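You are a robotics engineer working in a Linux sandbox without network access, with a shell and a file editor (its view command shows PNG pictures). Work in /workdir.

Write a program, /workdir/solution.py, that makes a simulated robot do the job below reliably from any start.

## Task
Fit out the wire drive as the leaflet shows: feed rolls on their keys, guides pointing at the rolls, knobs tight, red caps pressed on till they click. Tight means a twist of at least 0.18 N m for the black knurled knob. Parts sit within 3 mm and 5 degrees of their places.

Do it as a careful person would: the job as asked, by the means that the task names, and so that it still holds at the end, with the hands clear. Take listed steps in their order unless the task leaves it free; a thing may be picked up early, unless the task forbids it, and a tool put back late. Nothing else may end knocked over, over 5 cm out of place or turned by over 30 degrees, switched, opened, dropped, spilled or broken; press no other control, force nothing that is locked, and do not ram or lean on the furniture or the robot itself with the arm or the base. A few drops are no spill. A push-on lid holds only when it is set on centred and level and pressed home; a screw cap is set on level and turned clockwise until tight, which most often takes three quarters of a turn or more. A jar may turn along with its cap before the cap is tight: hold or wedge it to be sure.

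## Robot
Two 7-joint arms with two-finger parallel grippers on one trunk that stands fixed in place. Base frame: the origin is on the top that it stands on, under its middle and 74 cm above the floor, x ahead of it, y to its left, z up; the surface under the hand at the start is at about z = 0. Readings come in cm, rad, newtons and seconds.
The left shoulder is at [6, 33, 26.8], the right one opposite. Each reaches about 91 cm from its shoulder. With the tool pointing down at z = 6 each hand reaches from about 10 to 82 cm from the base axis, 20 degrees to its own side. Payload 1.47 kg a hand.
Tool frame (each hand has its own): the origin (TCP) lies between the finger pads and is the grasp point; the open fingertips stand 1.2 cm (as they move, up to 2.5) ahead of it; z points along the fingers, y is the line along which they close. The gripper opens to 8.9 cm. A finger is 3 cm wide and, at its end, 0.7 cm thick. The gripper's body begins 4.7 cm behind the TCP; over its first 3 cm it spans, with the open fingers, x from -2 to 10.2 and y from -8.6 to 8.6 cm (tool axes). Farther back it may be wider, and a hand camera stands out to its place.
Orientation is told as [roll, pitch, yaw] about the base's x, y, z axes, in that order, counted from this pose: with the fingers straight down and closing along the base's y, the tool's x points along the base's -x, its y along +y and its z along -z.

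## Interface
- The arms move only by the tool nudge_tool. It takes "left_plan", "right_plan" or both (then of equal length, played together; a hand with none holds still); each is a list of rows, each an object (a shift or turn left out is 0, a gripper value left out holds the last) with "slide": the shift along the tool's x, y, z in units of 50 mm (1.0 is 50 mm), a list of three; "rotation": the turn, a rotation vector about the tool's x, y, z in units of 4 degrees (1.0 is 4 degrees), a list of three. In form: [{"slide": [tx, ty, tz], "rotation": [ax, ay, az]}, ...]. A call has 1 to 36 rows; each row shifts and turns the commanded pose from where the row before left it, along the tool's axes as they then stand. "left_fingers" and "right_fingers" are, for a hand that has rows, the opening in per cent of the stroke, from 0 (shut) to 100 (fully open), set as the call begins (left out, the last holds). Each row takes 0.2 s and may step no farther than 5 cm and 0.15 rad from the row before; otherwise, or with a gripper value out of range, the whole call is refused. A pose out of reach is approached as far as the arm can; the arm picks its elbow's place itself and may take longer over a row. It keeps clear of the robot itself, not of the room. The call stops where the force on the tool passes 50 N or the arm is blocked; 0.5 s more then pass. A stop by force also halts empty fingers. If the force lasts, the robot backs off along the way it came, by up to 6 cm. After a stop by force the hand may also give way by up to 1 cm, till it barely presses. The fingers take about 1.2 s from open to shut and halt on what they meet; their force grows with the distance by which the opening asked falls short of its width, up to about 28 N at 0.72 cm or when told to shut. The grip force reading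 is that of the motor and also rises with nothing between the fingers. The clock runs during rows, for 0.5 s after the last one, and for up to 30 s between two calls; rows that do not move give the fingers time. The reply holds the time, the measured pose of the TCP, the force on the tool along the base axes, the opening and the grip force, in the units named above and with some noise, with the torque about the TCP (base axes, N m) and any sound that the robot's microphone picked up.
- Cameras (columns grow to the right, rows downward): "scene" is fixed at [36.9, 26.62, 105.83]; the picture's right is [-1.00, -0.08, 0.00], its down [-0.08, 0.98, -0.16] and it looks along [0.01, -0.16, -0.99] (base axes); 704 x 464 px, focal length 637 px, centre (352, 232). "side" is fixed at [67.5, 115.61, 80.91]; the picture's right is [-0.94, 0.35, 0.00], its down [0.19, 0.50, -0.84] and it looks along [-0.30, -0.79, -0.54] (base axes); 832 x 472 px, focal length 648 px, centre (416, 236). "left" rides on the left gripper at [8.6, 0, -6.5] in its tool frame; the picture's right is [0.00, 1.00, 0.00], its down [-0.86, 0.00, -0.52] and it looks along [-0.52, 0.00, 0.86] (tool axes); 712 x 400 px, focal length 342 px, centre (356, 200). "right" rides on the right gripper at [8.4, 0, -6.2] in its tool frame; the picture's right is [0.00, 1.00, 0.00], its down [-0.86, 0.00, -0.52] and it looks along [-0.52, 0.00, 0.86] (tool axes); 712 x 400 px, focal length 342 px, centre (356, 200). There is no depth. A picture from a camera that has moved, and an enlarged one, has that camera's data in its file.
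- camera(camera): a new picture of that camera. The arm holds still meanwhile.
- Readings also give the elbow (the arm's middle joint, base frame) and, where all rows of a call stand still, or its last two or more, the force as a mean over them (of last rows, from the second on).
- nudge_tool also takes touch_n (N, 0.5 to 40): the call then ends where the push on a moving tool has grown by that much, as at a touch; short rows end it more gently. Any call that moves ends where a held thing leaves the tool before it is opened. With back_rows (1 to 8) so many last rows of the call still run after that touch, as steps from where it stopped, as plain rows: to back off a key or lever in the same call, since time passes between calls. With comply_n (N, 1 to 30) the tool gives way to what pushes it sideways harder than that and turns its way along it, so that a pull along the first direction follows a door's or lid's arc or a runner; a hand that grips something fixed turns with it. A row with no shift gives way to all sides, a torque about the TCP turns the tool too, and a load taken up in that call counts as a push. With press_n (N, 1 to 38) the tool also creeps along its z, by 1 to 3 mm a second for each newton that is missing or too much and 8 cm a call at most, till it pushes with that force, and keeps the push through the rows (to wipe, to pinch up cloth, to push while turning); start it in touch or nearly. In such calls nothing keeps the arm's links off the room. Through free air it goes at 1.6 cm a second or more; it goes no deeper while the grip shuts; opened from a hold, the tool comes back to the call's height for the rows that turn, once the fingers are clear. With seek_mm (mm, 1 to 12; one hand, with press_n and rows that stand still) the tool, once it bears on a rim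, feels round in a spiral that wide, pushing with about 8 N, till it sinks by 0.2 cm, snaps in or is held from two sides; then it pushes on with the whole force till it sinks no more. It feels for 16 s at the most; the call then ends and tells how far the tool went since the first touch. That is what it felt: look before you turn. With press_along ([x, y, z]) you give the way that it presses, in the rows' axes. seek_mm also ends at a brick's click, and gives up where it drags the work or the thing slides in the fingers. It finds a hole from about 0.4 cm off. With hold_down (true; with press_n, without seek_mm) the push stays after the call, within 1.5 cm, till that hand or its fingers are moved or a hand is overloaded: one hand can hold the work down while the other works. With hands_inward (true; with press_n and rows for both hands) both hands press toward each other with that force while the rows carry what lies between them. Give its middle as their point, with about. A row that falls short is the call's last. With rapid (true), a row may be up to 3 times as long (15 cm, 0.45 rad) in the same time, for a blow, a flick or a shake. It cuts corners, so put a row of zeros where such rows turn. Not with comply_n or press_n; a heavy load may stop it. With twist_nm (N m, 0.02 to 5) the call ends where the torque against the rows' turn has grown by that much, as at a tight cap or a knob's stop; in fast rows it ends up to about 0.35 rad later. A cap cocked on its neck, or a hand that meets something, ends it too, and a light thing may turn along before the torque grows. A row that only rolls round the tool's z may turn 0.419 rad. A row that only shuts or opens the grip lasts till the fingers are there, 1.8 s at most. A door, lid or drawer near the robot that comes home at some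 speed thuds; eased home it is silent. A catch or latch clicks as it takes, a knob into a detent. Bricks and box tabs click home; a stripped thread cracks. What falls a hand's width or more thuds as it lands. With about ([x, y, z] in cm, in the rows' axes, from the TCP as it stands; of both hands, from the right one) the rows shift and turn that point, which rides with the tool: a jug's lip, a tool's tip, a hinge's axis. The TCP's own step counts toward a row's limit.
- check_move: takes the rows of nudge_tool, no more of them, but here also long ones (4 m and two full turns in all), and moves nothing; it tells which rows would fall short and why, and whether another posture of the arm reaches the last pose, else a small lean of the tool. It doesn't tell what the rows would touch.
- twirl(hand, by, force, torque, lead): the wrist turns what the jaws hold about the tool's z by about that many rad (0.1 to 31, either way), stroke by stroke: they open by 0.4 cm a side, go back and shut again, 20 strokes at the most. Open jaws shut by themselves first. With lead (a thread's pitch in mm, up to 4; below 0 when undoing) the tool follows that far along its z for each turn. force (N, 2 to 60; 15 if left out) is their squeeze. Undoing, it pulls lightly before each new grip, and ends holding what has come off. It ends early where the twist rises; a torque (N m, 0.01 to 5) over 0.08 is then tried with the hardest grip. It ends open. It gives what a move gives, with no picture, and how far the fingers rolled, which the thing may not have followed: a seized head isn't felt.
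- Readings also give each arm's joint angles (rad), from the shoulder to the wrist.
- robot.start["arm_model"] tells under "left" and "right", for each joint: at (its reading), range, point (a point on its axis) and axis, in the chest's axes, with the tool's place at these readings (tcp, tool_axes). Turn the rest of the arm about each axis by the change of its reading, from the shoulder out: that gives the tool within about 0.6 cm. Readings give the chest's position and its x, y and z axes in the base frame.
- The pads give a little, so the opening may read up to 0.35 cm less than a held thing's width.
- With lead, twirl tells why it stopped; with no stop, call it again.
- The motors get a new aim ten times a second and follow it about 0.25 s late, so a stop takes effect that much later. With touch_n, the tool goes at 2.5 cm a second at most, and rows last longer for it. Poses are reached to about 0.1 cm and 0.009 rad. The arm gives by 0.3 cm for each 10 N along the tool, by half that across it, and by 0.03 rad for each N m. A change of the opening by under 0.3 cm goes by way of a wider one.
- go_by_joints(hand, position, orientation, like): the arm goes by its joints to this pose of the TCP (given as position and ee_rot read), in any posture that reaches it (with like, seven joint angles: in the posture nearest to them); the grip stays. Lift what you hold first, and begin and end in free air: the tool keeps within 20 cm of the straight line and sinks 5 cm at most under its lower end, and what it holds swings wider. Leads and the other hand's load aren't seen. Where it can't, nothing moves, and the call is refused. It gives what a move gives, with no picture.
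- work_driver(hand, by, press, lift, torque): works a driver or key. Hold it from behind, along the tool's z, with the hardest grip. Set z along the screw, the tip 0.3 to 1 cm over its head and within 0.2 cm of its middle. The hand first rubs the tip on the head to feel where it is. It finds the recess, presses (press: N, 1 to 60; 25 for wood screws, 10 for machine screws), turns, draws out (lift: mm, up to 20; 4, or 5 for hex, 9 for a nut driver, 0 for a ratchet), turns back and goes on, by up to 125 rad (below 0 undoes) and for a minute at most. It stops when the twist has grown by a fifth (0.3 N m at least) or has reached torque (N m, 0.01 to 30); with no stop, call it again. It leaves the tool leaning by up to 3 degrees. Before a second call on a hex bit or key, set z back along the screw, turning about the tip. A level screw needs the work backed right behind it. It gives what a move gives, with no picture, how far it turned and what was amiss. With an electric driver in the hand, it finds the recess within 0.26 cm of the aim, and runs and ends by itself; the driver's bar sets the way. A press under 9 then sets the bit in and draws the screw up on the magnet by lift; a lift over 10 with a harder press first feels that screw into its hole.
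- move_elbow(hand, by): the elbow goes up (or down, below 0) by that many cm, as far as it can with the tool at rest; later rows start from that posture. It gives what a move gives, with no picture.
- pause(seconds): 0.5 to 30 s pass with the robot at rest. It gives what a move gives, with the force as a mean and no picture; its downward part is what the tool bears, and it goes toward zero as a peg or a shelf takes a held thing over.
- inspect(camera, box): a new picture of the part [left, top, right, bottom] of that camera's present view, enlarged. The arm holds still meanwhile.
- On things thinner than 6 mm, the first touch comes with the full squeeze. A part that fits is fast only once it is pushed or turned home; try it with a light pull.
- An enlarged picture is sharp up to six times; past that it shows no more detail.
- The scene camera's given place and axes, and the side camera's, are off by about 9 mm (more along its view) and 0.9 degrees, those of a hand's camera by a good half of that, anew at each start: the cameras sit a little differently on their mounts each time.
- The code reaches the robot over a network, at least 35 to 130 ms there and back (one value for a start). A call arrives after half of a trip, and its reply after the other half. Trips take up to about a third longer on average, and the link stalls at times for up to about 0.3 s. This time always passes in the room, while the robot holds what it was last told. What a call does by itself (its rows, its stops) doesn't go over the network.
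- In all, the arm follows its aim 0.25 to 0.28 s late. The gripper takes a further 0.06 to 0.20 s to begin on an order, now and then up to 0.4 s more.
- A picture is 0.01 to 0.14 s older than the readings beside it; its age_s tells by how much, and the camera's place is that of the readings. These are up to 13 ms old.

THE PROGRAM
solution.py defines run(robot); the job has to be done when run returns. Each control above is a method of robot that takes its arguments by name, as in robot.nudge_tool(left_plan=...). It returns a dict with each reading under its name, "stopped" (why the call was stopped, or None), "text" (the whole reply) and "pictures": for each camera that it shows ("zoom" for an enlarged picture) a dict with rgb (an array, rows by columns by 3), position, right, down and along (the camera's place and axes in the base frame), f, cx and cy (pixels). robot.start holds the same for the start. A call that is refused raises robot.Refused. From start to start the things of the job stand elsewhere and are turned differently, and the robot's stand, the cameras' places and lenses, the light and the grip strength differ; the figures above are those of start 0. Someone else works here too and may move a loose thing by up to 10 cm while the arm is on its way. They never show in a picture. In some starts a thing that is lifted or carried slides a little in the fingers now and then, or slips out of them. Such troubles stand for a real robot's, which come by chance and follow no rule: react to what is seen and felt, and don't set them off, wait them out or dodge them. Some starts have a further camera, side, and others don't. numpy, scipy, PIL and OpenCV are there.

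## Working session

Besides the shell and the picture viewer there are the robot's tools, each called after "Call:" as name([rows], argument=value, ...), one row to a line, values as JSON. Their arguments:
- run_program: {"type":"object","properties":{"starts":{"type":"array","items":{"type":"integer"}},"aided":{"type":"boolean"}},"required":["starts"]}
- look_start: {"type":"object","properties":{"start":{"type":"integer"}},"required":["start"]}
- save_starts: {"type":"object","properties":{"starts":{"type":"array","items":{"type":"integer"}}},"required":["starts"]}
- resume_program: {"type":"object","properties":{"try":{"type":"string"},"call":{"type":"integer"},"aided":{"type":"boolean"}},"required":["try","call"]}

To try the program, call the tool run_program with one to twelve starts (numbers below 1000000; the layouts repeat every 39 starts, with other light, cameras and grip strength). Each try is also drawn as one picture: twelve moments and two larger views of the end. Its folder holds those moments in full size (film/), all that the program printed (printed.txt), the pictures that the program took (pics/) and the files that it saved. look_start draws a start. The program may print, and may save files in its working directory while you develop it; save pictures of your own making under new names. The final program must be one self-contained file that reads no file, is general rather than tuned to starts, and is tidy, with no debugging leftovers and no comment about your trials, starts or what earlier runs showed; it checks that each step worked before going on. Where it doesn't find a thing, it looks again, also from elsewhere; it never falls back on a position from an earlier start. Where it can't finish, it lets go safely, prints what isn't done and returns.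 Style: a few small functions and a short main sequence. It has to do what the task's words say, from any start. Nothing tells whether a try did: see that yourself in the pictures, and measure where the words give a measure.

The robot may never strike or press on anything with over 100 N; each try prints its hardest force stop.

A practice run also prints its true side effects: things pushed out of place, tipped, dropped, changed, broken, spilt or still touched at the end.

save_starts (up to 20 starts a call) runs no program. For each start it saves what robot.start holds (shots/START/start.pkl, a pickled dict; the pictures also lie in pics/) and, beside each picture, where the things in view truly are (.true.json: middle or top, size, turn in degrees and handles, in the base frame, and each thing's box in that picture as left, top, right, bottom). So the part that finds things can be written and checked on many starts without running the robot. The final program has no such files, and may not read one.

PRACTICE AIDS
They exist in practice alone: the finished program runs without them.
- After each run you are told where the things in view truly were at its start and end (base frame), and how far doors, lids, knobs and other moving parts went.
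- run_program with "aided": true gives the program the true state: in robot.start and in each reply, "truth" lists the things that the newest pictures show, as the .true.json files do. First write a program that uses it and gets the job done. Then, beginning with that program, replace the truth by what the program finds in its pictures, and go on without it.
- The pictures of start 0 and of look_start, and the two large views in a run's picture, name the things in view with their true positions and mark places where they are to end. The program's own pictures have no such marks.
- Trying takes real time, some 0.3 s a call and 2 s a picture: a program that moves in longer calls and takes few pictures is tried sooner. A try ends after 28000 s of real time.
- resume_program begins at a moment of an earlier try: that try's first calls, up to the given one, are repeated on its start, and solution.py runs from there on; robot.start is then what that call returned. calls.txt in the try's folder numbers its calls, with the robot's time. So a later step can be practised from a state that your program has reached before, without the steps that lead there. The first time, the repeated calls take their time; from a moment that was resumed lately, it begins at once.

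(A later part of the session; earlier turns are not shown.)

View /workdir/runs/042_start1084/film.png

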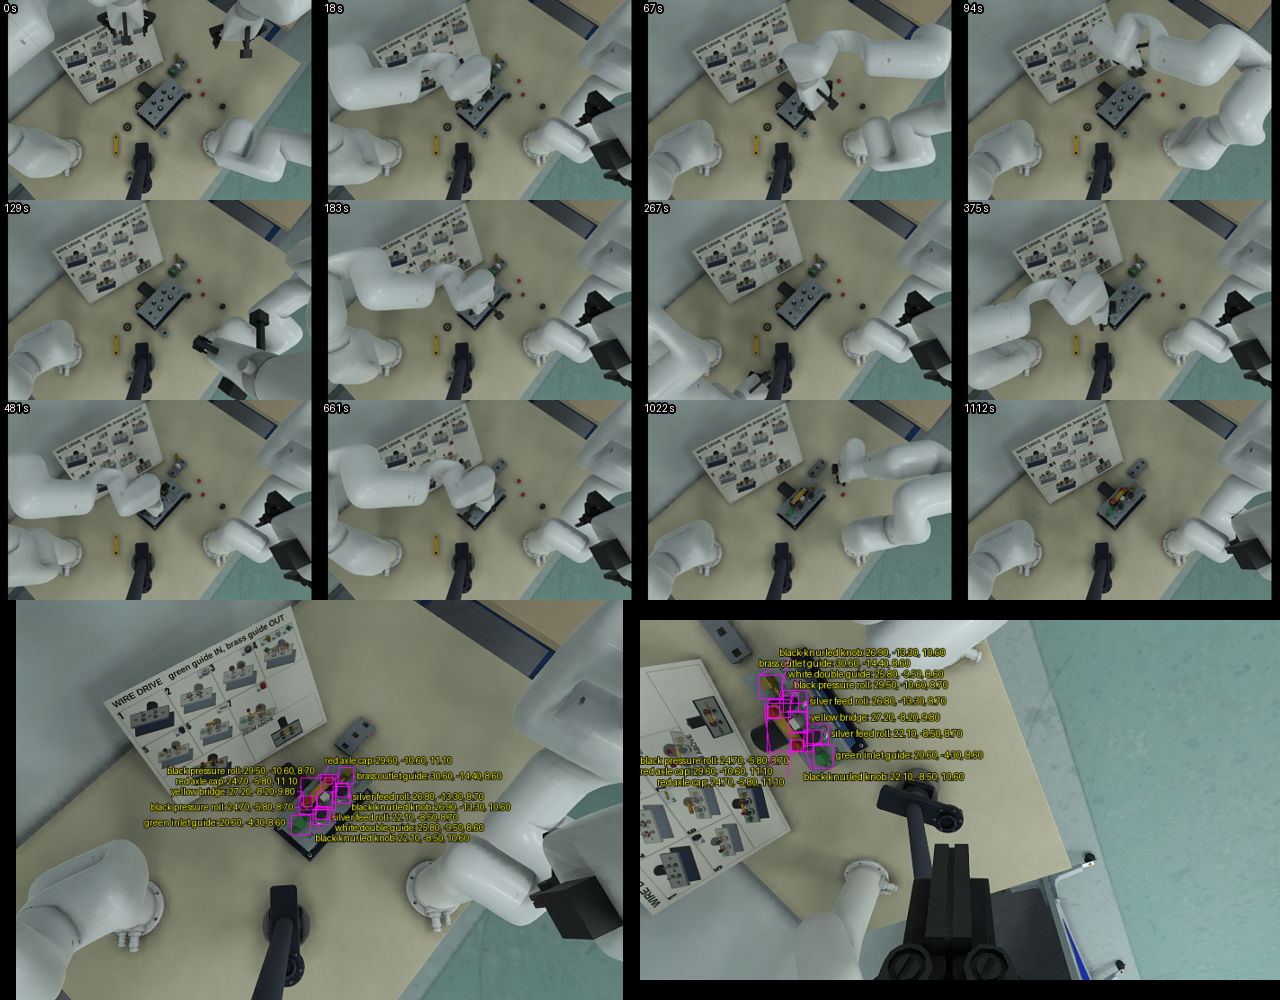

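View /workdir/runs/042_start1055/film.png

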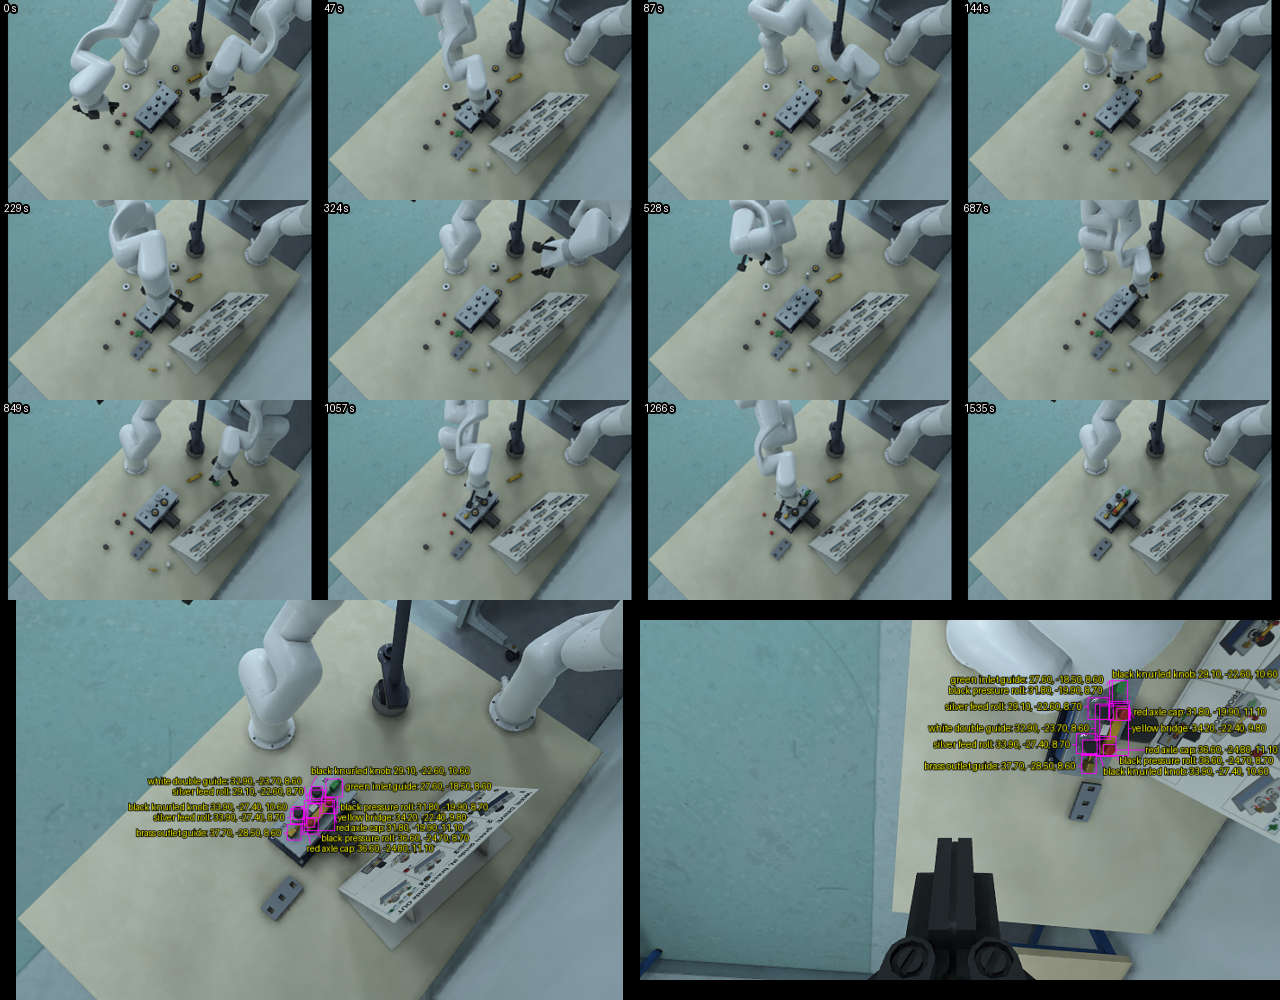

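Call:
run_program(starts=[1059,1060,1061,1062,1063,1064,1065,1066,1067,1068,1069,1070])

```text
start 1059: the program ran to its end; ended at 952 s after 411 calls; force stops 0; side effects: none; picture: runs/043_start1059/film.png
truly, at the start (base frame, cm): silver feed roll middle [43.3, 29.5, 0.6], turned 3.0 degrees; black pressure roll middle [46.7, 16.1, 0.6], turned -6.0 degrees; silver feed roll middle [50.1, 35.2, 0.6], turned -176.0 degrees; black pressure roll middle [53.2, 25.5, 0.6], turned 39.0 degrees; yellow bridge middle [37.2, 36.2, 0.5], turned -36.0 degrees; green inlet guide middle [24.0, 7.0, 1.8], turned -160.0 degrees; white double guide middle [23.7, -2.5, 2.0], turned -45.0 degrees; brass outlet guide middle [21.6, -6.0, 2.0], turned -45.0 degrees; black knurled knob middle [21.6, 31.5, 1.3], turned -98.0 degrees; red axle cap middle [19.8, 15.5, 0.8], turned 102.0 degrees; black knurled knob middle [21.5, 20.2, 1.3], turned 146.0 degrees; red axle cap middle [33.0, 1.2, 0.8], turned 74.0 degrees; leaflet middle [58.9, 5.7, 13.3], turned -140.0 degrees
truly, at the end (base frame, cm): silver feed roll middle [29.1, 15.6, 8.7], turned -164.0 degrees; black pressure roll middle [31.8, 12.9, 8.7], turned -64.0 degrees; silver feed roll middle [33.9, 20.3, 8.7], turned 135.0 degrees; black pressure roll middle [36.6, 17.7, 8.7], turned 56.0 degrees; yellow bridge middle [34.2, 15.3, 9.8], turned -135.0 degrees; green inlet guide middle [38.1, 21.9, 8.6], turned -135.0 degrees; white double guide middle [32.9, 16.7, 8.6], turned 45.0 degrees; brass outlet guide middle [28.1, 11.8, 8.6], turned 45.0 degrees; black knurled knob middle [33.9, 20.4, 10.6], turned -16.0 degrees; red axle cap middle [31.8, 12.9, 11.1], turned 73.0 degrees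; black knurled knob middle [29.1, 15.6, 10.6], turned 69.0 degrees; red axle cap middle [36.6, 17.7, 11.1], turned -106.0 degrees
Trying again: the fingers did not get the green guide.
The drive is fitted out.

start 1060: the program ran to its end; ended at 1013 s after 469 calls; force stops 0; side effects: none; picture: runs/043_start1060/film.png
truly, at the start (base frame, cm): silver feed roll middle [35.2, -4.7, 0.6], turned -74.0 degrees; black pressure roll middle [49.8, -9.1, 0.6], turned 95.0 degrees; silver feed roll middle [38.1, 11.5, 0.6], turned -13.0 degrees; black pressure roll middle [18.5, 14.6, 0.6], turned 89.0 degrees; yellow bridge middle [17.6, 0.3, 0.5], turned 153.0 degrees; green inlet guide middle [44.2, -29.1, 1.8], turned -26.0 degrees; white double guide middle [42.6, -39.7, 1.8], turned -35.0 degrees; brass outlet guide middle [39.5, -44.0, 2.0], turned 0.0 degrees; black knurled knob middle [19.4, -27.9, 1.3], turned -23.0 degrees; red axle cap middle [43.2, -35.1, 0.8], turned 107.0 degrees; black knurled knob middle [13.0, -43.3, 1.3], turned -88.0 degrees; red axle cap middle [28.9, -36.0, 0.8], turned -59.0 degrees; leaflet middle [64.5, -19.0, 13.3], turned -94.0 degrees
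truly, at the end (base frame, cm): silver feed roll middle [29.6, -23.4, 8.7], turned -121.0 degrees; black pressure roll middle [33.4, -16.6, 8.7], turned 35.0 degrees; silver feed roll middle [29.6, -16.6, 8.7], turned -180.0 degrees; black pressure roll middle [33.4, -23.4, 8.7], turned -16.0 degrees; yellow bridge middle [33.4, -20.0, 9.8], turned 90.0 degrees; green inlet guide middle [31.5, -12.6, 8.6], turned -90.0 degrees; white double guide middle [31.5, -20.0, 8.6], turned -90.0 degrees; brass outlet guide middle [31.5, -26.8, 8.6], turned 90.0 degrees; black knurled knob middle [29.6, -23.4, 10.6], turned 21.0 degrees; red axle cap middle [33.4, -16.6, 11.1], turned 76.0 degrees; black knurled knob middle [29.6, -16.6, 10.6], turned -124.0 degrees; red axle cap middle [33.4, -23.4, 11.1], turned -29.0 degrees
The drive is fitted out.

start 1061: the program ran to its end; ended at 1014 s after 478 calls; force stops 0; side effects: none; picture: runs/043_start1061/film.png
truly, at the start (base frame, cm): silver feed roll middle [22.2, -3.5, 0.6], turned -156.0 degrees; black pressure roll middle [23.4, -11.7, 0.6], turned 12.0 degrees; silver feed roll middle [14.4, 0.0, 0.6], turned 72.0 degrees; black pressure roll middle [36.3, -3.0, 0.6], turned 143.0 degrees; yellow bridge middle [43.1, -2.3, 0.5], turned 87.0 degrees; green inlet guide middle [38.9, -36.0, 2.0], turned 0.0 degrees; white double guide middle [38.5, -40.0, 2.0], turned 0.0 degrees; brass outlet guide middle [39.5, -44.0, 2.0], turned 0.0 degrees; black knurled knob middle [23.3, -23.0, 1.3], turned -65.0 degrees; red axle cap middle [26.3, -37.9, 0.8], turned -115.0 degrees; black knurled knob middle [11.3, -40.0, 1.3], turned 73.0 degrees; red axle cap middle [31.9, -41.9, 0.8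], turned 141.0 degrees; leaflet middle [60.1, -21.8, 13.3], turned -93.0 degrees
truly, at the end (base frame, cm): silver feed roll middle [29.6, -16.6, 8.7], turned 179.0 degrees; black pressure roll middle [33.4, -16.6, 8.7], turned 26.0 degrees; silver feed roll middle [29.6, -23.4, 8.7], turned -119.0 degrees; black pressure roll middle [33.4, -23.4, 8.7], turned -156.0 degrees; yellow bridge middle [33.4, -20.0, 9.8], turned 90.0 degrees; green inlet guide middle [31.5, -12.6, 8.6], turned -90.0 degrees; white double guide middle [31.5, -20.0, 8.6], turned 90.0 degrees; brass outlet guide middle [31.5, -26.8, 8.6], turned 90.0 degrees; black knurled knob middle [29.6, -16.6, 10.6], turned -96.0 degrees; red axle cap middle [33.4, -23.4, 11.1], turned 160.0 degrees; black knurled knob middle [29.6, -23.4, 10.6], turned 131.0 degrees; red axle cap middle [33.4, -16.6, 11.1], turned -85.0 degrees
Trying again: the feed roll did not go in.
Trying again: the right arm did not arrive (stopped (right hand): the held thing left the tool; the commanded pose is now the measured one).
The drive is fitted out.

start 1062: the program ran to its end; ended at 1008 s after 446 calls; force stops 0; side effects: none; picture: runs/043_start1062/film.png
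truly, at the start (base frame, cm): silver feed roll middle [17.4, -15.6, 0.6], turned 79.0 degrees; black pressure roll middle [13.2, -0.5, 0.6], turned -120.0 degrees; silver feed roll middle [-1.2, -13.8, 0.6], turned -30.0 degrees; black pressure roll middle [6.6, 10.1, 0.6], turned -173.0 degrees; yellow bridge middle [20.8, 13.2, 0.5], turned 168.0 degrees; green inlet guide middle [39.0, -13.2, 0.7], turned -124.0 degrees; white double guide middle [44.9, -18.7, 2.0], turned 45.0 degrees; brass outlet guide middle [35.0, -28.9, 1.8], turned -79.0 degrees; black knurled knob middle [31.5, -23.5, 1.3], turned 62.0 degrees; red axle cap middle [37.2, -10.1, 0.8], turned 153.0 degrees; black knurled knob middle [24.6, -32.7, 1.3], turned 124.0 degrees; red axle cap middle [44.8, -27.7, 0.8], turned -74.0 degrees; leaflet middle [53.4, 5.0, 13.3], turned -59.0 degrees
truly, at the end (base frame, cm): silver feed roll middle [22.1, -8.5, 8.7], turned -136.0 degrees; black pressure roll middle [24.7, -5.8, 8.7], turned -15.0 degrees; silver feed roll middle [26.9, -13.3, 8.7], turned -75.0 degrees; black pressure roll middle [29.6, -10.6, 8.7], turned 127.0 degrees; yellow bridge middle [27.2, -8.2, 9.8], turned 135.0 degrees; green inlet guide middle [20.6, -4.3, 8.6], turned -44.0 degrees; white double guide middle [25.8, -9.6, 8.6], turned 135.0 degrees; brass outlet guide middle [30.6, -14.4, 8.6], turned 135.0 degrees; black knurled knob middle [26.9, -13.3, 10.6], turned 72.0 degrees; red axle cap middle [24.7, -5.8, 11.1], turned 138.0 degrees; black knurled knob middle [22.1, -8.5, 10.6], turned -76.0 degrees; red axle cap middle [29.6, -10.6, 11.1], turned -44.0 degrees
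The drive is fitted out.

start 1063: the program ran to its end; ended at 1089 s after 492 calls; force stops 0; side effects: none; picture: runs/043_start1063/film.png
truly, at the start (base frame, cm): silver feed roll middle [18.7, -19.5, 0.6], turned 122.0 degrees; black pressure roll middle [33.9, -11.6, 0.6], turned -73.0 degrees; silver feed roll middle [9.1, -17.5, 0.6], turned -107.0 degrees; black pressure roll middle [10.0, -8.7, 0.6], turned 32.0 degrees; yellow bridge middle [25.3, 0.4, 0.5], turned 119.0 degrees; green inlet guide middle [49.4, -29.8, 2.0], turned 45.0 degrees; white double guide middle [66.4, -29.5, 1.8], turned 16.0 degrees; brass outlet guide middle [54.4, -25.5, 1.8], turned 51.0 degrees; black knurled knob middle [34.5, -50.4, 1.3], turned -173.0 degrees; red axle cap middle [32.0, -42.7, 0.8], turned 67.0 degrees; black knurled knob middle [37.2, -56.4, 1.3], turned -22.0 degrees; red axle cap middle [43.4, -42.7, 0.8], turned 171.0 degrees; leaflet middle [48.5, 5.2, 13.3], turned -38.0 degrees
truly, at the end (base frame, cm): silver feed roll middle [29.1, -22.6, 8.7], turned -135.0 degrees; black pressure roll middle [31.8, -20.0, 8.7], turned -147.0 degrees; silver feed roll middle [33.9, -27.4, 8.7], turned -74.0 degrees; black pressure roll middle [36.6, -24.7, 8.7], turned -27.0 degrees; yellow bridge middle [34.2, -22.3, 9.8], turned -45.0 degrees; green inlet guide middle [27.6, -18.5, 8.6], turned -45.0 degrees; white double guide middle [32.9, -23.7, 8.6], turned -45.0 degrees; brass outlet guide middle [37.7, -28.5, 8.6], turned 135.0 degrees; black knurled knob middle [33.9, -27.4, 10.6], turned -173.0 degrees; red axle cap middle [31.8, -19.9, 11.1], turned 128.0 degrees; black knurled knob middle [29.1, -22.6, 10.6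], turned -11.0 degrees; red axle cap middle [36.6, -24.8, 11.1], turned 157.0 degrees
Trying again: the fingers did not get the feed roll.
Trying again: there is no clear way for the left arm.
Trying again: the right arm did not arrive (stopped (right hand): the held thing left the tool; the commanded pose is now the measured one).
The drive is fitted out.

start 1064: the program ran to its end; ended at 1016 s after 457 calls; force stops 0; side effects: none; picture: runs/043_start1064/film.png
truly, at the start (base frame, cm): silver feed roll middle [38.1, 31.7, 0.6], turned -108.0 degrees; black pressure roll middle [47.6, 22.6, 0.6], turned 103.0 degrees; silver feed roll middle [52.0, 42.0, 0.6], turned 160.0 degrees; black pressure roll middle [47.1, 35.6, 0.6], turned -99.0 degrees; yellow bridge middle [61.8, 33.4, 0.5], turned -56.0 degrees; green inlet guide middle [26.8, 0.1, 2.0], turned -45.0 degrees; white double guide middle [35.3, -2.7, 1.8], turned 30.0 degrees; brass outlet guide middle [20.2, -7.7, 1.8], turned -24.0 degrees; black knurled knob middle [17.4, 27.5, 1.3], turned -101.0 degrees; red axle cap middle [23.5, 7.2, 0.8], turned -33.0 degrees; black knurled knob middle [11.4, -2.0, 1.3], turned -132.0 degrees; red axle cap middle [16.0, -14.9, 0.8], turned -118.0 degrees; leaflet middle [54.6, -1.7, 13.3], turned -136.0 degrees
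truly, at the end (base frame, cm): silver feed roll middle [34.0, 20.4, 8.7], turned 134.0 degrees; black pressure roll middle [36.6, 17.7, 8.7], turned 59.0 degrees; silver feed roll middle [29.1, 15.5, 8.7], turned -165.0 degrees; black pressure roll middle [31.8, 12.9, 8.7], turned -130.0 degrees; yellow bridge middle [34.2, 15.3, 9.8], turned -135.0 degrees; green inlet guide middle [38.1, 21.9, 8.6], turned -135.0 degrees; white double guide middle [32.9, 16.6, 8.6], turned 45.0 degrees; brass outlet guide middle [28.1, 11.8, 8.6], turned 45.0 degrees; black knurled knob middle [29.1, 15.6, 10.6], turned 135.0 degrees; red axle cap middle [31.8, 12.9, 11.1], turned 39.0 degrees; black knurled knob middle [33.9, 20.4, 10.6], turned -136.0 degrees; red axle cap middle [36.6, 17.7, 11.1], turned -11.0 degrees
Trying again: the fingers did not get the feed roll.
Trying again: the left hand did not arrive (stopped in row 1 (left hand): the held thing left the tool; the commanded pose is now the measured one).
The drive is fitted out.

start 1065: the program ran to its end; ended at 989 s after 445 calls; force stops 0; side effects: none; picture: runs/043_start1065/film.png
truly, at the start (base frame, cm): silver feed roll middle [25.2, -11.5, 0.6], turned 70.0 degrees; black pressure roll middle [44.5, -6.3, 0.6], turned -51.0 degrees; silver feed roll middle [20.8, 0.4, 0.6], turned -107.0 degrees; black pressure roll middle [27.5, -1.9, 0.6], turned 92.0 degrees; yellow bridge middle [10.5, -19.4, 0.5], turned 39.0 degrees; green inlet guide middle [35.4, -39.8, 1.8], turned 3.0 degrees; white double guide middle [38.5, -45.0, 2.0], turned 0.0 degrees; brass outlet guide middle [40.4, -50.8, 1.8], turned 44.0 degrees; black knurled knob middle [22.5, -23.2, 1.3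], turned 121.0 degrees; red axle cap middle [24.2, -41.3, 0.8], turned -67.0 degrees; black knurled knob middle [18.9, -41.9, 1.3], turned -83.0 degrees; red axle cap middle [33.3, -51.7, 0.8], turned -76.0 degrees; leaflet middle [61.0, -38.1, 13.3], turned -104.0 degrees
truly, at the end (base frame, cm): silver feed roll middle [29.6, -28.4, 8.7], turned -118.0 degrees; black pressure roll middle [33.4, -21.6, 8.7], turned -37.0 degrees; silver feed roll middle [29.6, -21.6, 8.7], turned 180.0 degrees; black pressure roll middle [33.4, -28.4, 8.7], turned 92.0 degrees; yellow bridge middle [33.4, -25.0, 9.8], turned 90.0 degrees; green inlet guide middle [31.5, -17.6, 8.6], turned -90.0 degrees; white double guide middle [31.5, -25.0, 8.6], turned -90.0 degrees; brass outlet guide middle [31.5, -31.8, 8.6], turned 90.0 degrees; black knurled knob middle [29.6, -21.6, 10.6], turned -151.0 degrees; red axle cap middle [33.4, -28.4, 11.2], turned 68.0 degrees; black knurled knob middle [29.6, -28.4, 10.6], turned 79.0 degrees; red axle cap middle [33.4, -21.6, 11.1], turned 44.0 degrees
Trying again: the fingers did not get the green guide.
The drive is fitted out.

start 1066: the program ran to its end; ended at 1365 s after 544 calls; force stops 0; side effects: none; picture: runs/043_start1066/film.png
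truly, at the start (base frame, cm): silver feed roll middle [9.9, -21.5, 0.6], turned -163.0 degrees; black pressure roll middle [38.9, -20.6, 0.6], turned -80.0 degrees; silver feed roll middle [6.8, -8.0, 0.6], turned 7.0 degrees; black pressure roll middle [36.1, -2.9, 0.6], turned -91.0 degrees; yellow bridge middle [27.2, 2.3, 0.5], turned -36.0 degrees; green inlet guide middle [37.3, -32.5, 1.8], turned 141.0 degrees; white double guide middle [34.7, -57.8, 1.8], turned -7.0 degrees; brass outlet guide middle [46.6, -51.1, 1.8], turned 148.0 degrees; black knurled knob middle [29.8, -42.6, 1.3], turned -44.0 degrees; red axle cap middle [22.2, -40.7, 0.8], turned 142.0 degrees; black knurled knob middle [12.1, -41.2, 1.3], turned -100.0 degrees; red axle cap middle [25.9, -59.9, 0.8], turned -132.0 degrees; leaflet middle [56.5, -25.4, 13.3], turned -100.0 degrees
truly, at the end (base frame, cm): silver feed roll middle [24.6, -28.4, 8.7], turned -114.0 degrees; black pressure roll middle [28.4, -28.4, 8.7], turned 171.0 degrees; silver feed roll middle [24.6, -21.6, 8.7], turned -180.0 degrees; black pressure roll middle [28.4, -21.6, 8.7], turned -158.0 degrees; yellow bridge middle [28.4, -25.0, 9.8], turned 90.0 degrees; green inlet guide middle [26.5, -17.6, 8.6], turned -90.0 degrees; white double guide middle [26.5, -25.0, 8.6], turned 90.0 degrees; brass outlet guide middle [26.5, -31.8, 8.6], turned 90.0 degrees; black knurled knob middle [24.6, -21.6, 10.6], turned -175.0 degrees; red axle cap middle [28.4, -28.4, 11.1], turned -173.0 degrees; black knurled knob middle [24.6, -28.4, 10.6], turned -122.0 degrees; red axle cap middle [28.4, -21.6, 11.2], turned -10.0 degrees
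Trying again: the fingers did not get the pressure roll.
Trying again: the right arm did not arrive (stopped (right hand): the held thing left the tool; the commanded pose is now the measured one).
The drive is fitted out.

start 1067: the program ran to its end; ended at 1105 s after 449 calls; force stops 0; side effects: none; picture: runs/043_start1067/film.png
truly, at the start (base frame, cm): silver feed roll middle [20.0, -16.8, 0.6], turned -99.0 degrees; black pressure roll middle [15.7, 0.3, 0.6], turned -161.0 degrees; silver feed roll middle [9.7, -11.0, 0.6], turned 123.0 degrees; black pressure roll middle [4.6, 15.0, 0.6], turned 77.0 degrees; yellow bridge middle [28.9, 9.3, 0.5], turned 103.0 degrees; green inlet guide middle [40.5, -3.9, 1.8], turned -43.0 degrees; white double guide middle [45.4, -10.3, 1.8], turned 134.0 degrees; brass outlet guide middle [52.9, -26.9, 1.8], turned 3.0 degrees; black knurled knob middle [21.6, -32.2, 1.3], turned -137.0 degrees; red axle cap middle [26.5, -23.8, 0.8], turned -170.0 degrees; black knurled knob middle [28.8, -36.5, 1.3], turned 122.0 degrees; red axle cap middle [46.0, -25.7, 0.8], turned -123.0 degrees; leaflet middle [53.2, 7.1, 13.3], turned -48.0 degrees
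truly, at the end (base frame, cm): silver feed roll middle [26.9, -13.3, 8.7], turned -76.0 degrees; black pressure roll middle [29.6, -10.6, 8.7], turned 107.0 degrees; silver feed roll middle [22.1, -8.5, 8.7], turned -135.0 degrees; black pressure roll middle [24.8, -5.8, 8.7], turned -29.0 degrees; yellow bridge middle [27.2, -8.2, 9.8], turned -45.0 degrees; green inlet guide middle [20.6, -4.3, 8.6], turned -45.0 degrees; white double guide middle [25.8, -9.5, 8.6], turned 135.0 degrees; brass outlet guide middle [30.6, -14.3, 8.6], turned 135.0 degrees; black knurled knob middle [22.1, -8.5, 10.6], turned -19.0 degrees; red axle cap middle [29.6, -10.6, 11.1], turned 176.0 degrees; black knurled knob middle [26.9, -13.3, 10.6], turned 54.0 degrees; red axle cap middle [24.7, -5.8, 11.1], turned -2.0 degrees
Trying again: there is no clear way for the left arm.
Trying again: there is no clear way for the left arm.
Trying again: there is no clear way for the left arm.
Trying again: there is no clear way for the left arm.
Trying again: there is no clear way for the left arm.
Trying again: there is no clear way for the left arm.
The drive is fitted out.

start 1068: the program ran to its end; ended at 971 s after 440 calls; force stops 0; side effects: none; picture: runs/043_start1068/film.png
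truly, at the start (base frame, cm): silver feed roll middle [23.6, -15.1, 0.6], turned 42.0 degrees; black pressure roll middle [32.4, -1.8, 0.6], turned -87.0 degrees; silver feed roll middle [26.6, 6.3, 0.6], turned -76.0 degrees; black pressure roll middle [41.7, 17.5, 0.6], turned -129.0 degrees; yellow bridge middle [35.0, -7.3, 0.5], turned 6.0 degrees; green inlet guide middle [42.0, -30.9, 1.8], turned 80.0 degrees; white double guide middle [38.5, -40.0, 2.0], turned 0.0 degrees; brass outlet guide middle [43.1, -44.2, 1.8], turned -46.0 degrees; black knurled knob middle [18.5, -27.4, 1.3], turned -83.0 degrees; red axle cap middle [45.5, -24.1, 0.8], turned -37.0 degrees; black knurled knob middle [32.7, -48.0, 1.3], turned -19.0 degrees; red axle cap middle [21.4, -41.6, 0.8], turned 165.0 degrees; leaflet middle [58.6, -17.3, 13.3], turned -90.0 degrees
truly, at the end (base frame, cm): silver feed roll middle [29.6, -23.4, 8.7], turned -120.0 degrees; black pressure roll middle [33.4, -23.4, 8.7], turned -103.0 degrees; silver feed roll middle [29.6, -16.6, 8.7], turned -180.0 degrees; black pressure roll middle [33.4, -16.6, 8.7], turned 171.0 degrees; yellow bridge middle [33.4, -20.0, 9.8], turned 90.0 degrees; green inlet guide middle [31.5, -12.6, 8.6], turned -90.0 degrees; white double guide middle [31.5, -20.0, 8.6], turned 90.0 degrees; brass outlet guide middle [31.5, -26.8, 8.6], turned 90.0 degrees; black knurled knob middle [29.6, -23.4, 10.6], turned 95.0 degrees; red axle cap middle [33.4, -16.6, 11.1], turned 96.0 degrees; black knurled knob middle [29.6, -16.6, 10.6], turned -26.0 degrees; red axle cap middle [33.4, -23.4, 11.1], turned -1.0 degrees
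The drive is fitted out.

start 1069: the program ran to its end; ended at 1069 s after 507 calls; force stops 0; side effects: none; picture: runs/043_start1069/film.png
truly, at the start (base frame, cm): silver feed roll middle [17.4, -8.7, 0.6], turned -128.0 degrees; black pressure roll middle [20.0, -15.6, 0.6], turned -38.0 degrees; silver feed roll middle [7.7, -4.1, 0.6], turned 12.0 degrees; black pressure roll middle [23.2, -4.0, 0.6], turned -34.0 degrees; yellow bridge middle [23.5, -31.0, 0.5], turned -26.0 degrees; green inlet guide middle [48.2, -17.4, 1.8], turned 94.0 degrees; white double guide middle [51.3, -38.4, 1.8], turned 23.0 degrees; brass outlet guide middle [64.7, -40.0, 1.8], turned 20.0 degrees; black knurled knob middle [35.1, -43.1, 1.3], turned -56.0 degrees; red axle cap middle [51.1, -26.4, 0.8], turned -69.0 degrees; black knurled knob middle [43.3, -51.0, 1.3], turned -69.0 degrees; red axle cap middle [59.6, -30.2, 0.8], turned -22.0 degrees; leaflet middle [52.7, -1.8, 13.3], turned -44.0 degrees
truly, at the end (base frame, cm): silver feed roll middle [29.1, -22.6, 8.7], turned -137.0 degrees; black pressure roll middle [36.6, -24.8, 8.7], turned 25.0 degrees; silver feed roll middle [33.9, -27.4, 8.7], turned -74.0 degrees; black pressure roll middle [31.8, -19.9, 8.7], turned -124.0 degrees; yellow bridge middle [34.2, -22.4, 9.8], turned 135.0 degrees; green inlet guide middle [27.6, -18.5, 8.6], turned -45.0 degrees; white double guide middle [32.8, -23.7, 8.6], turned 135.0 degrees; brass outlet guide middle [37.7, -28.5, 8.6], turned 135.0 degrees; black knurled knob middle [33.9, -27.4, 10.6], turned -77.0 degrees; red axle cap middle [36.6, -24.8, 11.1], turned -70.0 degrees; black knurled knob middle [29.1, -22.6, 10.6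], turned -59.0 degrees; red axle cap middle [31.8, -19.9, 11.1], turned -68.0 degrees
Trying again: the fingers did not get the bridge.
Trying again: the fingers did not get the bridge.
Trying again: the fingers did not get the bridge.
Trying again: the fingers did not get the bridge.
Trying again: the fingers did not get the bridge.
The drive is fitted out.

start 1070: the program ran to its end; ended at 1060 s after 457 calls; force stops 0; side effects: none; picture: runs/043_start1070/film.png
truly, at the start (base frame, cm): silver feed roll middle [10.7, -23.1, 0.6], turned 9.0 degrees; black pressure roll middle [26.4, -4.9, 0.6], turned 8.0 degrees; silver feed roll middle [1.2, -16.3, 0.6], turned -67.0 degrees; black pressure roll middle [18.4, -14.5, 0.6], turned -80.0 degrees; yellow bridge middle [25.7, -33.4, 0.5], turned -112.0 degrees; green inlet guide middle [50.4, -26.0, 1.8], turned -66.0 degrees; white double guide middle [52.0, -32.9, 2.0], turned 45.0 degrees; brass outlet guide middle [63.8, -34.2, 1.8], turned 50.0 degrees; black knurled knob middle [40.4, -39.5, 1.3], turned -34.0 degrees; red axle cap middle [32.3, -36.3, 0.8], turned 143.0 degrees; black knurled knob middle [42.4, -51.4, 1.3], turned 92.0 degrees; red axle cap middle [50.5, -40.5, 0.8], turned -106.0 degrees; leaflet middle [43.7, 2.6, 13.3], turned -37.0 degrees
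truly, at the end (base frame, cm): silver feed roll middle [34.0, -27.4, 8.7], turned -74.0 degrees; black pressure roll middle [31.8, -20.0, 8.7], turned 25.0 degrees; silver feed roll middle [29.1, -22.6, 8.7], turned -137.0 degrees; black pressure roll middle [36.6, -24.8, 8.7], turned 26.0 degrees; yellow bridge middle [34.2, -22.4, 9.8], turned 135.0 degrees; green inlet guide middle [27.6, -18.5, 8.6], turned -45.0 degrees; white double guide middle [32.9, -23.7, 8.6], turned 135.0 degrees; brass outlet guide middle [37.7, -28.5, 8.6], turned 135.0 degrees; black knurled knob middle [33.9, -27.4, 10.6], turned -69.0 degrees; red axle cap middle [36.6, -24.8, 11.1], turned 83.0 degrees; black knurled knob middle [29.1, -22.6, 10.6], turned 101.0 degrees; red axle cap middle [31.8, -19.9, 11.1], turned 14.0 degrees
Trying again: the fingers did not get the bridge.
The drive is fitted out.
```

```bash
cd /workdir/runs; ls 043_start1066; ls 043_start1066/pics | wc -l; head -c 1500 043_start1066/calls.txt; echo; grep -n "twirl" 043_start1066/calls.txt | cut -c1-330
```

```text
calls.txt
film
film.png
pics
printed.txt
solution.py
216
1 0.1 s camera
2 0.9 s inspect
3 2.9 s go_by_joints
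4 4.4 s go_by_joints
5 6.0 s go_by_joints
6 6.9 s nudge_tool
7 7.0 s inspect
8 10.2 s go_by_joints
9 12.1 s go_by_joints
10 13.0 s nudge_tool
11 13.2 s inspect
12 16.2 s go_by_joints
13 18.1 s go_by_joints
14 19.0 s nudge_tool
15 19.1 s inspect
16 23.1 s go_by_joints
17 24.5 s go_by_joints
18 25.9 s go_by_joints
19 26.7 s nudge_tool
20 26.8 s inspect
21 29.7 s go_by_joints
22 31.6 s go_by_joints
23 33.6 s go_by_joints
24 35.2 s go_by_joints
25 37.5 s go_by_joints
26 39.9 s go_by_joints
27 41.5 s nudge_tool
28 41.6 s inspect
29 44.0 s go_by_joints
30 45.6 s go_by_joints
31 47.4 s go_by_joints
32 49.0 s go_by_joints
33 52.4 s go_by_joints
34 55.7 s go_by_joints
35 56.5 s nudge_tool
36 56.6 s inspect
37 65.2 s go_by_joints
38 66.0 s nudge_tool
39 66.2 s inspect
40 68.8 s go_by_joints
41 70.7 s go_by_joints
42 72.6 s go_by_joints
43 74.4 s go_by_joints
44 75.8 s go_by_joints
45 76.7 s nudge_tool
46 76.8 s inspect
47 79.2 s go_by_joints
48 81.0 s go_by_joints
49 82.7 s go_by_joints
50 83.6 s nudge_tool
51 83.7 s inspect
52 86.6 s go_by_joints
53 87.4 s nudge_tool
54 87.6 s inspect
55 90.4 s go_by_joints
56 91.3 s nudge_tool
57 91.4 s inspect
58 94.0 s go_by_joints
59 95.7 s go_by_joints
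60 96.5 s nudge_tool
61 96.7 s camera
62 100.5 s go_by_joints
63 101.3 s nudge_tool
64 101.4 s camera
65 101.7 s inspect
66 101.9 s inspect
67 102.5 s inspect
68 103.6 s inspect
69 104.2 s inspect
70 104.8 s inspect
71 105.2 s inspect
72 105.6 s i
345:345 598.4 s twirl
356:356 679.8 s twirl
357:357 751.5 s twirl
418:418 885.8 s twirl
426:426 957.9 s twirl
427:427 1026.4 s twirl
428:428 1092.2 s twirl
429:429 1145.8 s twirl
449:449 1209.4 s twirl
```

```bash
cd /workdir; cat src/f_things.py; cat tmp/dev.py; cat build.sh
```

```text
# ---------------------------------------------------------------- the drive and its parts
# The drive's frame lies on its plate, with x from IN to OUT and y toward the motor.

PLATE = 7.8
TIGHT = 0.26  # N m on a knob, of which 0.18 are needed
TABLE_TOP = box(ORIGIN, (-200, 200), (-200, 200), (-50, 0))
SHAFTS = [pose(x, -1.9) for x in (-3.4, 3.4)]
AXLES = [pose(x, 1.9) for x in (-3.4, 3.4)]
SOCKETS = [pose(x) for x in (-7.8, 0, 7.8)]
DRIVE = Shape(*[(hole(0.75, 0.555, T @ pose(z=-0.07), 4), DARK) for T in SOCKETS],
              *[(lathe([(0, 0), (r, 0), (r, 0.2), (r - 0.02, 0.25), (r - 0.07, 0.27), (0, 0.27)], T), DARK)
                for r, posts in ((1.19, SHAFTS), (0.99, AXLES)) for T in posts], spacing=0.18)
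RACK, RACK_TOP = pose(20, 7, -PLATE), 1.2
SLOTS = [RACK @ pose(x, 0, RACK_TOP, rz=pi / 2) for x in (-4, 0, 4)]
LEAN = pose(rx=-0.52)
# The leaflet's drawings: how far across and up the sheet, and how dark.
DRAWINGS = [(-15.3, 22.3, 2), (-5.2, 21.3, 1), (4.8, 21.3, 1), (15, 21.3, 1), (-15.3, 12.3, 1), (-5.2, 12.3, 1),
            (4.8, 10.5, 0.7), (-10, 4.3, 2), (10, 3, 2)]


def pins(drive):
    return ([post(drive @ T, 0.5, (0.3, 3.25)) for T in AXLES] + [post(drive @ T, 0.7, (0.3, 1.45)) for T in SHAFTS]
            + [post(drive @ T, 0.3, (1.45, 2.6)) for T in SHAFTS])


@dataclass(eq=False)
class Kind:
    """A kind of part. Its frame lies in the middle of its foot, and x points to its nose or keyway."""
    name: str
    shape: Shape
    solids: list
    rests: list  # how it can lie on the table, upright first
    pinches: list  # where the pads may close along y, and the width there
    spins: int  # how many equal pinches there are round its z axis
    twins: int  # how many turns about its z axis fit the drive equally

    @property
    def size(self):
        """How far it stands out from its middle."""
        return norm(self.shape.points - Part(self, ORIGIN).middle, axis=1).max()

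    def balls(self, T):
        """Points on its surface when it stands at T."""
        return np.pad(apply(T, self.shape.spots[::2]), ((0, 0), (0, 1)))


@dataclass(eq=False)
class Part:
    kind: Kind
    pose: np.ndarray
    quality: float = 1.0  # 0 for one that is in doubt
    leaning: bool = False

    @property
    def middle(self):
        return apply(self.pose, inv(self.kind.solids[0][0])[:3, 3])

    @property
    def foot(self):
        """The level of its lowest point."""
        return apply(self.pose, self.kind.shape.points)[:, 2].min()

    @property
    def upright(self):
        return self.pose[2, 2] > 0.9

    def solids(self):
        return placed(self.kind.solids, self.pose)


def round_kind(name, tones, radius, height, pinches, profile, spins=24, twins=24):
    rests = [ORIGIN, pose(0, height / 2, radius, rx=pi / 2)] + [pose(z=height, rx=pi)] * (height > radius)
    return Kind(name, Shape((lathe(profile), tones)), [post(ORIGIN, radius, (0, height))], rests,
                [(pose(z=z), 2 * radius) for z in pinches], spins, twins)


def roll(name, tones, bore, pinches, **turns):
    profile = [(bore, 0.6), (bore, 0), (1.08, 0), (1.79, 0), (1.79, 1.19), (1.08, 1.19), (bore, 1.19), (bore, 0.6)]
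    return round_kind(name, tones, 1.8, 1.2, pinches, profile, **turns)


def guide(name, tone, *profiles, twins=1):
    """A block on its peg, with a nose or funnel ahead and behind."""
    ends = [(profile, pose(z=1.88, ry=side * pi / 2)) for profile, side in zip(profiles, (1, -1))]
    shape = Shape((brick(0.7, 0.5, (0, 1)), tone), (brick(0.99, 0.69, (1.01, 3.59)), tone),
                  *[(lathe(profile, T, 12), tone) for profile, T in ends])
    solids = [box(ORIGIN, (-1, 1), (-0.7, 0.7), (0, 3.6))] + [post(T, p[0][0] + 0.1, (1, p[-1][1])) for p, T in ends]
    rests = [ORIGIN, pose(0, 1.8, 0.7, rx=pi / 2), pose(0, -1.8, 0.7, rx=-pi / 2), pose(z=3.6, rx=pi)]
    rests += [pose(1.8, 0, 1, ry=-pi / 2)] * (len(profiles) == 1)
    pinches = [(pose(z=2.0), 1.4), (pose(z=3.1), 1.4), (pose(z=3.1, rz=pi / 2), 2.0),
               (pose(z=1.8, rx=pi / 2), 3.6), (pose(z=1.8, rx=-pi / 2), 3.6)]
    return Kind(name, shape, solids, rests, pinches, 2, twins)


NOSE = [(0.4, 1), (0.4, 2.1), (0.16, 3), (0, 3)]
SHORT_NOSE = [(0.4, 1), (0.4, 1.3), (0.16, 2.2), (0, 2.2)]
FUNNEL = [(0.4, 1), (0.68, 2.2), (0, 2.2)]
FEED_ROLL = roll("feed roll", GREY, 0.76, [0.75, 0.45], spins=12, twins=1)
PRESSURE_ROLL = roll("pressure roll", [YELLOW, YELLOW, DARK, DARK, DARK, YELLOW, YELLOW], 0.56, [0.75])
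INLET = guide("green guide", GREEN, NOSE, FUNNEL)
MIDDLE = guide("white guide", GREY, SHORT_NOSE, SHORT_NOSE, twins=2)
OUTLET = guide("brass guide", YELLOW, NOSE)
KNOB = round_kind("knob", DARK, 1.3, 2.6, [1.85],
                  [(0, 0), (0.98, 0), (0.98, 1.1), (1.25, 1.1), (1.25, 2.4), (1.13, 2.6), (0, 2.6)])
CAP = round_kind("cap", RED, 0.9, 1.5, [0.8],
                 [(0, 1), (0.55, 1), (0.55, 0), (0.9, 0), (0.9, 1.28), (0.7, 1.5), (0, 1.5)])
BRIDGE = Kind("bridge", Shape((brick(4.59, 0.89, (0, 1)), YELLOW),
                              *[(hole(0.54, 0.54, pose(x, 0, 1)), DARK) for x in (-3.4, 3.4)]),
              [box(ORIGIN, (-4.6, 4.6), (-0.9, 0.9), (0, 1))], [ORIGIN, pose(0, 0.5, 0.9, rx=pi / 2)],
              [(pose(x, 0, 0.7), 1.8) for x in (0, 2.75, -2.75)], 2, 2)
GUIDES = [INLET, MIDDLE, OUTLET]
KINDS = [FEED_ROLL, PRESSURE_ROLL, *GUIDES, KNOB, BRIDGE, CAP]
# The leaflet's steps: each part, and where its foot comes to rest in the drive's frame.
JOB = ([(FEED_ROLL, T @ pose(z=0.28)) for T in SHAFTS] + [(PRESSURE_ROLL, T @ pose(z=0.28)) for T in AXLES]
       + [(INLET, SOCKETS[0] @ pose(z=-1)), (MIDDLE, SOCKETS[1] @ pose(z=-1)), (OUTLET, SOCKETS[2] @ pose(z=-1, rz=pi))]
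       + [(KNOB, T @ pose(z=1.48)) for T in SHAFTS] + [(BRIDGE, pose(0, 1.9, 1.48))]
       + [(CAP, T @ pose(z=2.48)) for T in AXLES])



# ---- development wrapper
import pickle, time, traceback
np.set_printoptions(precision=3, suppress=True, linewidth=170)
LOG = []
STATE = {}
def six(T): return np.r_[T[:3,3],np.degrees(Rotation.from_matrix(T[:3,:3]).as_euler('xyz'))]
def note(*a):
    if a[0] == '  examined': return
    t = STATE['spy'].trace; t.write('    # ' + ' '.join(str(six(x)) if getattr(x, 'shape', 0) == (4, 4) else f'{x:.3f}' if isinstance(x, (float, np.floating)) else str(x) for x in a).replace('np.float64', '') + '\n'); t.flush()
NAMES={'silver feed roll':FEED_ROLL,'black pressure roll':PRESSURE_ROLL,'green inlet guide':INLET,'white double guide':MIDDLE,'brass outlet guide':OUTLET,'black knurled knob':KNOB,'yellow bridge':BRIDGE,'red axle cap':CAP}
def true_near(kind,T):
    c=[t for t in STATE['truth'] or [] if NAMES.get(t['name']) is kind]
    if c:
        t=min(c,key=lambda t:norm(t['centre']-T[:3,3])); return ['true']+[t[k] for k in('centre','yaw','tilt')]
_look = Camera.look
def _logged(self, T, point=None, half=3.0, blockers=()):
    import sys
    v = _look(self, T, point, half, blockers); b = STATE.get('bench')
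    fr = sys._getframe(1)
    while fr.f_code.co_name in ('look', 'look_at_table'): fr = fr.f_back
    h = next((h for h in (b.hand, b.other) if h.name == self.name), None) if b else None
    LOG.append(dict(k=len(LOG), cam=self.name, tag=fr.f_code.co_name, T=v.T, f=v.f, centre=v.centre, point=point, tool=h and h.tool, opening=h and h.opening,
        drive=b and b.drive, leaflet=b and b.leaflet, half=half, mount=h and h.mount, hold=h and h.hold and (h.hold.kind.name, h.hold.grasp), truth=STATE.get('truth'),
        loose=b and [(p.kind.name, p.pose) for p in b.loose], fitted=b and [(p.kind.name, p.pose) for p in b.fitted]))
    STATE['k'] = len(LOG) - 1
    return v
Camera.look = _logged
_init = Bench.__init__
def _binit(self, robot):
    _init(self, robot); STATE['bench'] = self
Bench.__init__ = _binit
class Spy:
    def __init__(s, r): s.r, s.start, s.Refused = r, r.start, r.Refused; s.n = 0; STATE['truth'] = r.start.get('truth'); STATE['spy'] = s; s.trace = open('trace.txt', 'w')
    def __getattr__(s, k):
        def f(**a):
            try: out = getattr(s.r, k)(**a); s.n += 1
            except s.Refused as e: s.trace.write(f'    # REFUSED {k} {e}\n'); raise
            if k in ('camera', 'inspect'): STATE['truth'] = out.get('truth')
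            h = a.get('hand') or ('left' if 'left_plan' in a else 'right')
            s.trace.write(f"{s.n} {k[:5]} {({x: np.round(y, 2).tolist() for x, y in a.items() if 'plan' not in x and x not in ('like', 'position', 'orientation', 'hand', 'camera', 'box')}) or ''} " + (f"pic {len(LOG)}" if k in ('camera', 'inspect') else ' '.join(str(out.get(x)) for x in ('time', h + '_position', h + '_ee_rot', h + '_force', h + '_width')) + ' ' + str(out.get('stopped') or '')[:150]
                + (f" dq {np.abs(np.subtract(a['like'], out[h + '_joint angles'])).max():.2f}" if 'like' in a else '')
                + ' ' + str({x: str(y)[:120] for x, y in out.items() if x not in ('text', 'pictures', 'truth', 'time', 'stopped') and not x.startswith(('left_', 'right_', 'chest', 'stopped')) and 'joints allow' not in x} or '')) + '\n'); s.trace.flush()
            return out
        return f
_run = run
def run(robot):
    t = time.process_time()
    try: _run(Spy(robot))
    except Exception as e: print(repr(e), [f"{x.name}:{x.lineno}" for x in traceback.extract_tb(e.__traceback__)])
    finally:
        pickle.dump(LOG, open('log.pkl', 'wb')); print('cpu', round(time.process_time() - t), 'pictures', len(LOG), 'calls', STATE['spy'].n)
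import builtins
_SAID = Counter()
def print(*a):
    s = ' '.join(map(str, a)); _SAID[s] += 1
    if _SAID[s] == 1 and (len(_SAID) < 7 or not s.startswith('Trying')): builtins.print(s[:260])
#!/bin/bash
# usage: build.sh [extra files]  -> solution.py
cd /workdir; cat src/[a-y]_*.py "$@" > solution.py; python3 -m py_compile solution.py && wc -l solution.py
```

```bash
cd /workdir/runs/043_start1066; sed -n 338,460p calls.txt | awk '{printf "%s:%s:%s ", $1,$2,substr($4,1,5)}'; echo; ls pics | grep png | tr '\n' ' '
```

```text
338:557.9:go_by 339:559.7:go_by 340:560.7:nudge 341:560.8:inspe 342:562.2:nudge 343:566.5:nudge 344:578.8:nudge 345:598.4:twirl 346:599.5:nudge 347:602.3:nudge 348:603.4:nudge 349:604.2:nudge 350:606.0:go_by 351:607.7:go_by 352:609.3:go_by 353:611.1:go_by 354:612.0:nudge 355:614.6:nudge 356:679.8:twirl 357:751.5:twirl 358:752.6:nudge 359:755.2:nudge 360:756.3:nudge 361:763.7:nudge 362:765.6:go_by 363:767.4:go_by 364:769.0:go_by 365:769.8:nudge 366:770.0:camer 367:770.1:inspe 368:773.1:nudge 369:774.9:nudge 370:776.4:nudge 371:777.9:nudge 372:779.3:nudge 373:780.2:go_by 374:782.4:go_by 375:784.4:go_by 376:785.3:nudge 377:785.4:camer 378:785.7:inspe 379:786.6:inspe 380:797.9:nudge 381:799.1:go_by 382:799.9:nudge 383:800.0:camer 384:800.2:inspe 385:803.0:nudge 386:804.9:nudge 387:806.1:nudge 388:807.6:nudge 389:809.0:nudge 390:811.6:go_by 391:813.6:go_by 392:815.4:nudge 393:815.5:inspe 394:816.9:nudge 395:822.5:nudge 396:823.5:nudge 397:826.2:nudge 398:827.3:nudge 399:828.2:nudge 400:829.9:go_by 401:830.8:nudge 402:830.9:camer 403:831.1:inspe 404:833.9:nudge 405:835.7:nudge 406:837.2:nudge 407:838.6:nudge 408:840.1:nudge 409:842.0:go_by 410:843.6:go_by 411:844.9:go_by 412:846.0:go_by 413:847.9:go_by 414:849.0:nudge 415:849.1:inspe 416:850.5:nudge 417:855.0:nudge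 418:885.8:twirl 419:887.6:nudge 420:890.2:nudge 421:891.3:nudge 422:892.1:nudge 423:894.0:go_by 424:894.8:nudge 425:897.5:nudge 426:957.9:twirl 427:1026.4:twirl 428:1092.2:twirl 429:1145.8:twirl 430:1147.0:nudge 431:1149.8:nudge 432:1151.0:nudge 433:1152.8:go_by 434:1154.6:go_by 435:1156.5:go_by 436:1158.3:go_by 437:1159.5:nudge 438:1160.5:go_by 439:1161.3:nudge 440:1162.5:go_by 441:1164.2:go_by 442:1165.5:go_by 443:1166.8:go_by 444:1169.2:go_by 445:1170.9:go_by 446:1172.7:go_by 447:1173.5:nudge 448:1176.6:nudge 449:1209.4:twirl 450:1210.5:nudge 451:1214.2:nudge 452:1215.2:nudge 453:1217.0:nudge 454:1218.7:go_by 455:1220.3:go_by 456:1222.1:go_by 457:1224.0:go_by 458:1224.8:nudge 459:1224.9:camer 460:1225.1:inspe 
000_left.png 000_right.png 000_scene.png 000_side.png 001_scene.png 002_zoom.png 008_zoom.png 013_zoom.png 018_zoom.png 024_zoom.png 035_zoom.png 045_zoom.png 049_zoom.png 058_zoom.png 064_zoom.png 068_zoom.png 071_zoom.png 076_right.png 080_right.png 081_zoom.png 082_zoom.png 083_zoom.png 084_zoom.png 085_zoom.png 086_zoom.png 087_zoom.png 088_zoom.png 089_zoom.png 096_right.png 097_zoom.png 098_zoom.png 099_zoom.png 100_zoom.png 101_zoom.png 102_zoom.png 103_zoom.png 104_zoom.png 106_zoom.png 107_zoom.png 114_right.png 115_zoom.png 116_zoom.png 117_zoom.png 125_right.png 126_zoom.png 127_zoom.png 128_zoom.png 139_left.png 140_zoom.png 152_zoom.png 159_zoom.png 169_left.png 170_zoom.png 180_left.png 181_zoom.png 193_zoom.png 204_left.png 205_zoom.png 216_zoom.png 223_zoom.png 229_left.png 230_zoom.png 240_left.png 241_zoom.png 246_left.png 247_zoom.png 259_zoom.png 265_zoom.png 271_left.png 272_zoom.png 281_zoom.png 288_zoom.png 293_left.png 294_zoom.png 305_zoom.png 312_zoom.png 322_right.png 323_zoom.png 334_zoom.png 341_zoom.png 349_right.png 350_zoom.png 360_zoom.png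 367_zoom.png 373_right.png 374_zoom.png 387_zoom.png 416_right.png 417_zoom.png 427_right.png 428_zoom.png 429_zoom.png 434_right.png 435_zoom.png 444_zoom.png 453_right.png 454_zoom.png 469_zoom.png 520_right.png 521_zoom.png 530_zoom.png 536_zoom.png 541_right.png 542_zoom.png 551_zoom.png 572_right.png 573_zoom.png 586_zoom.png 
```

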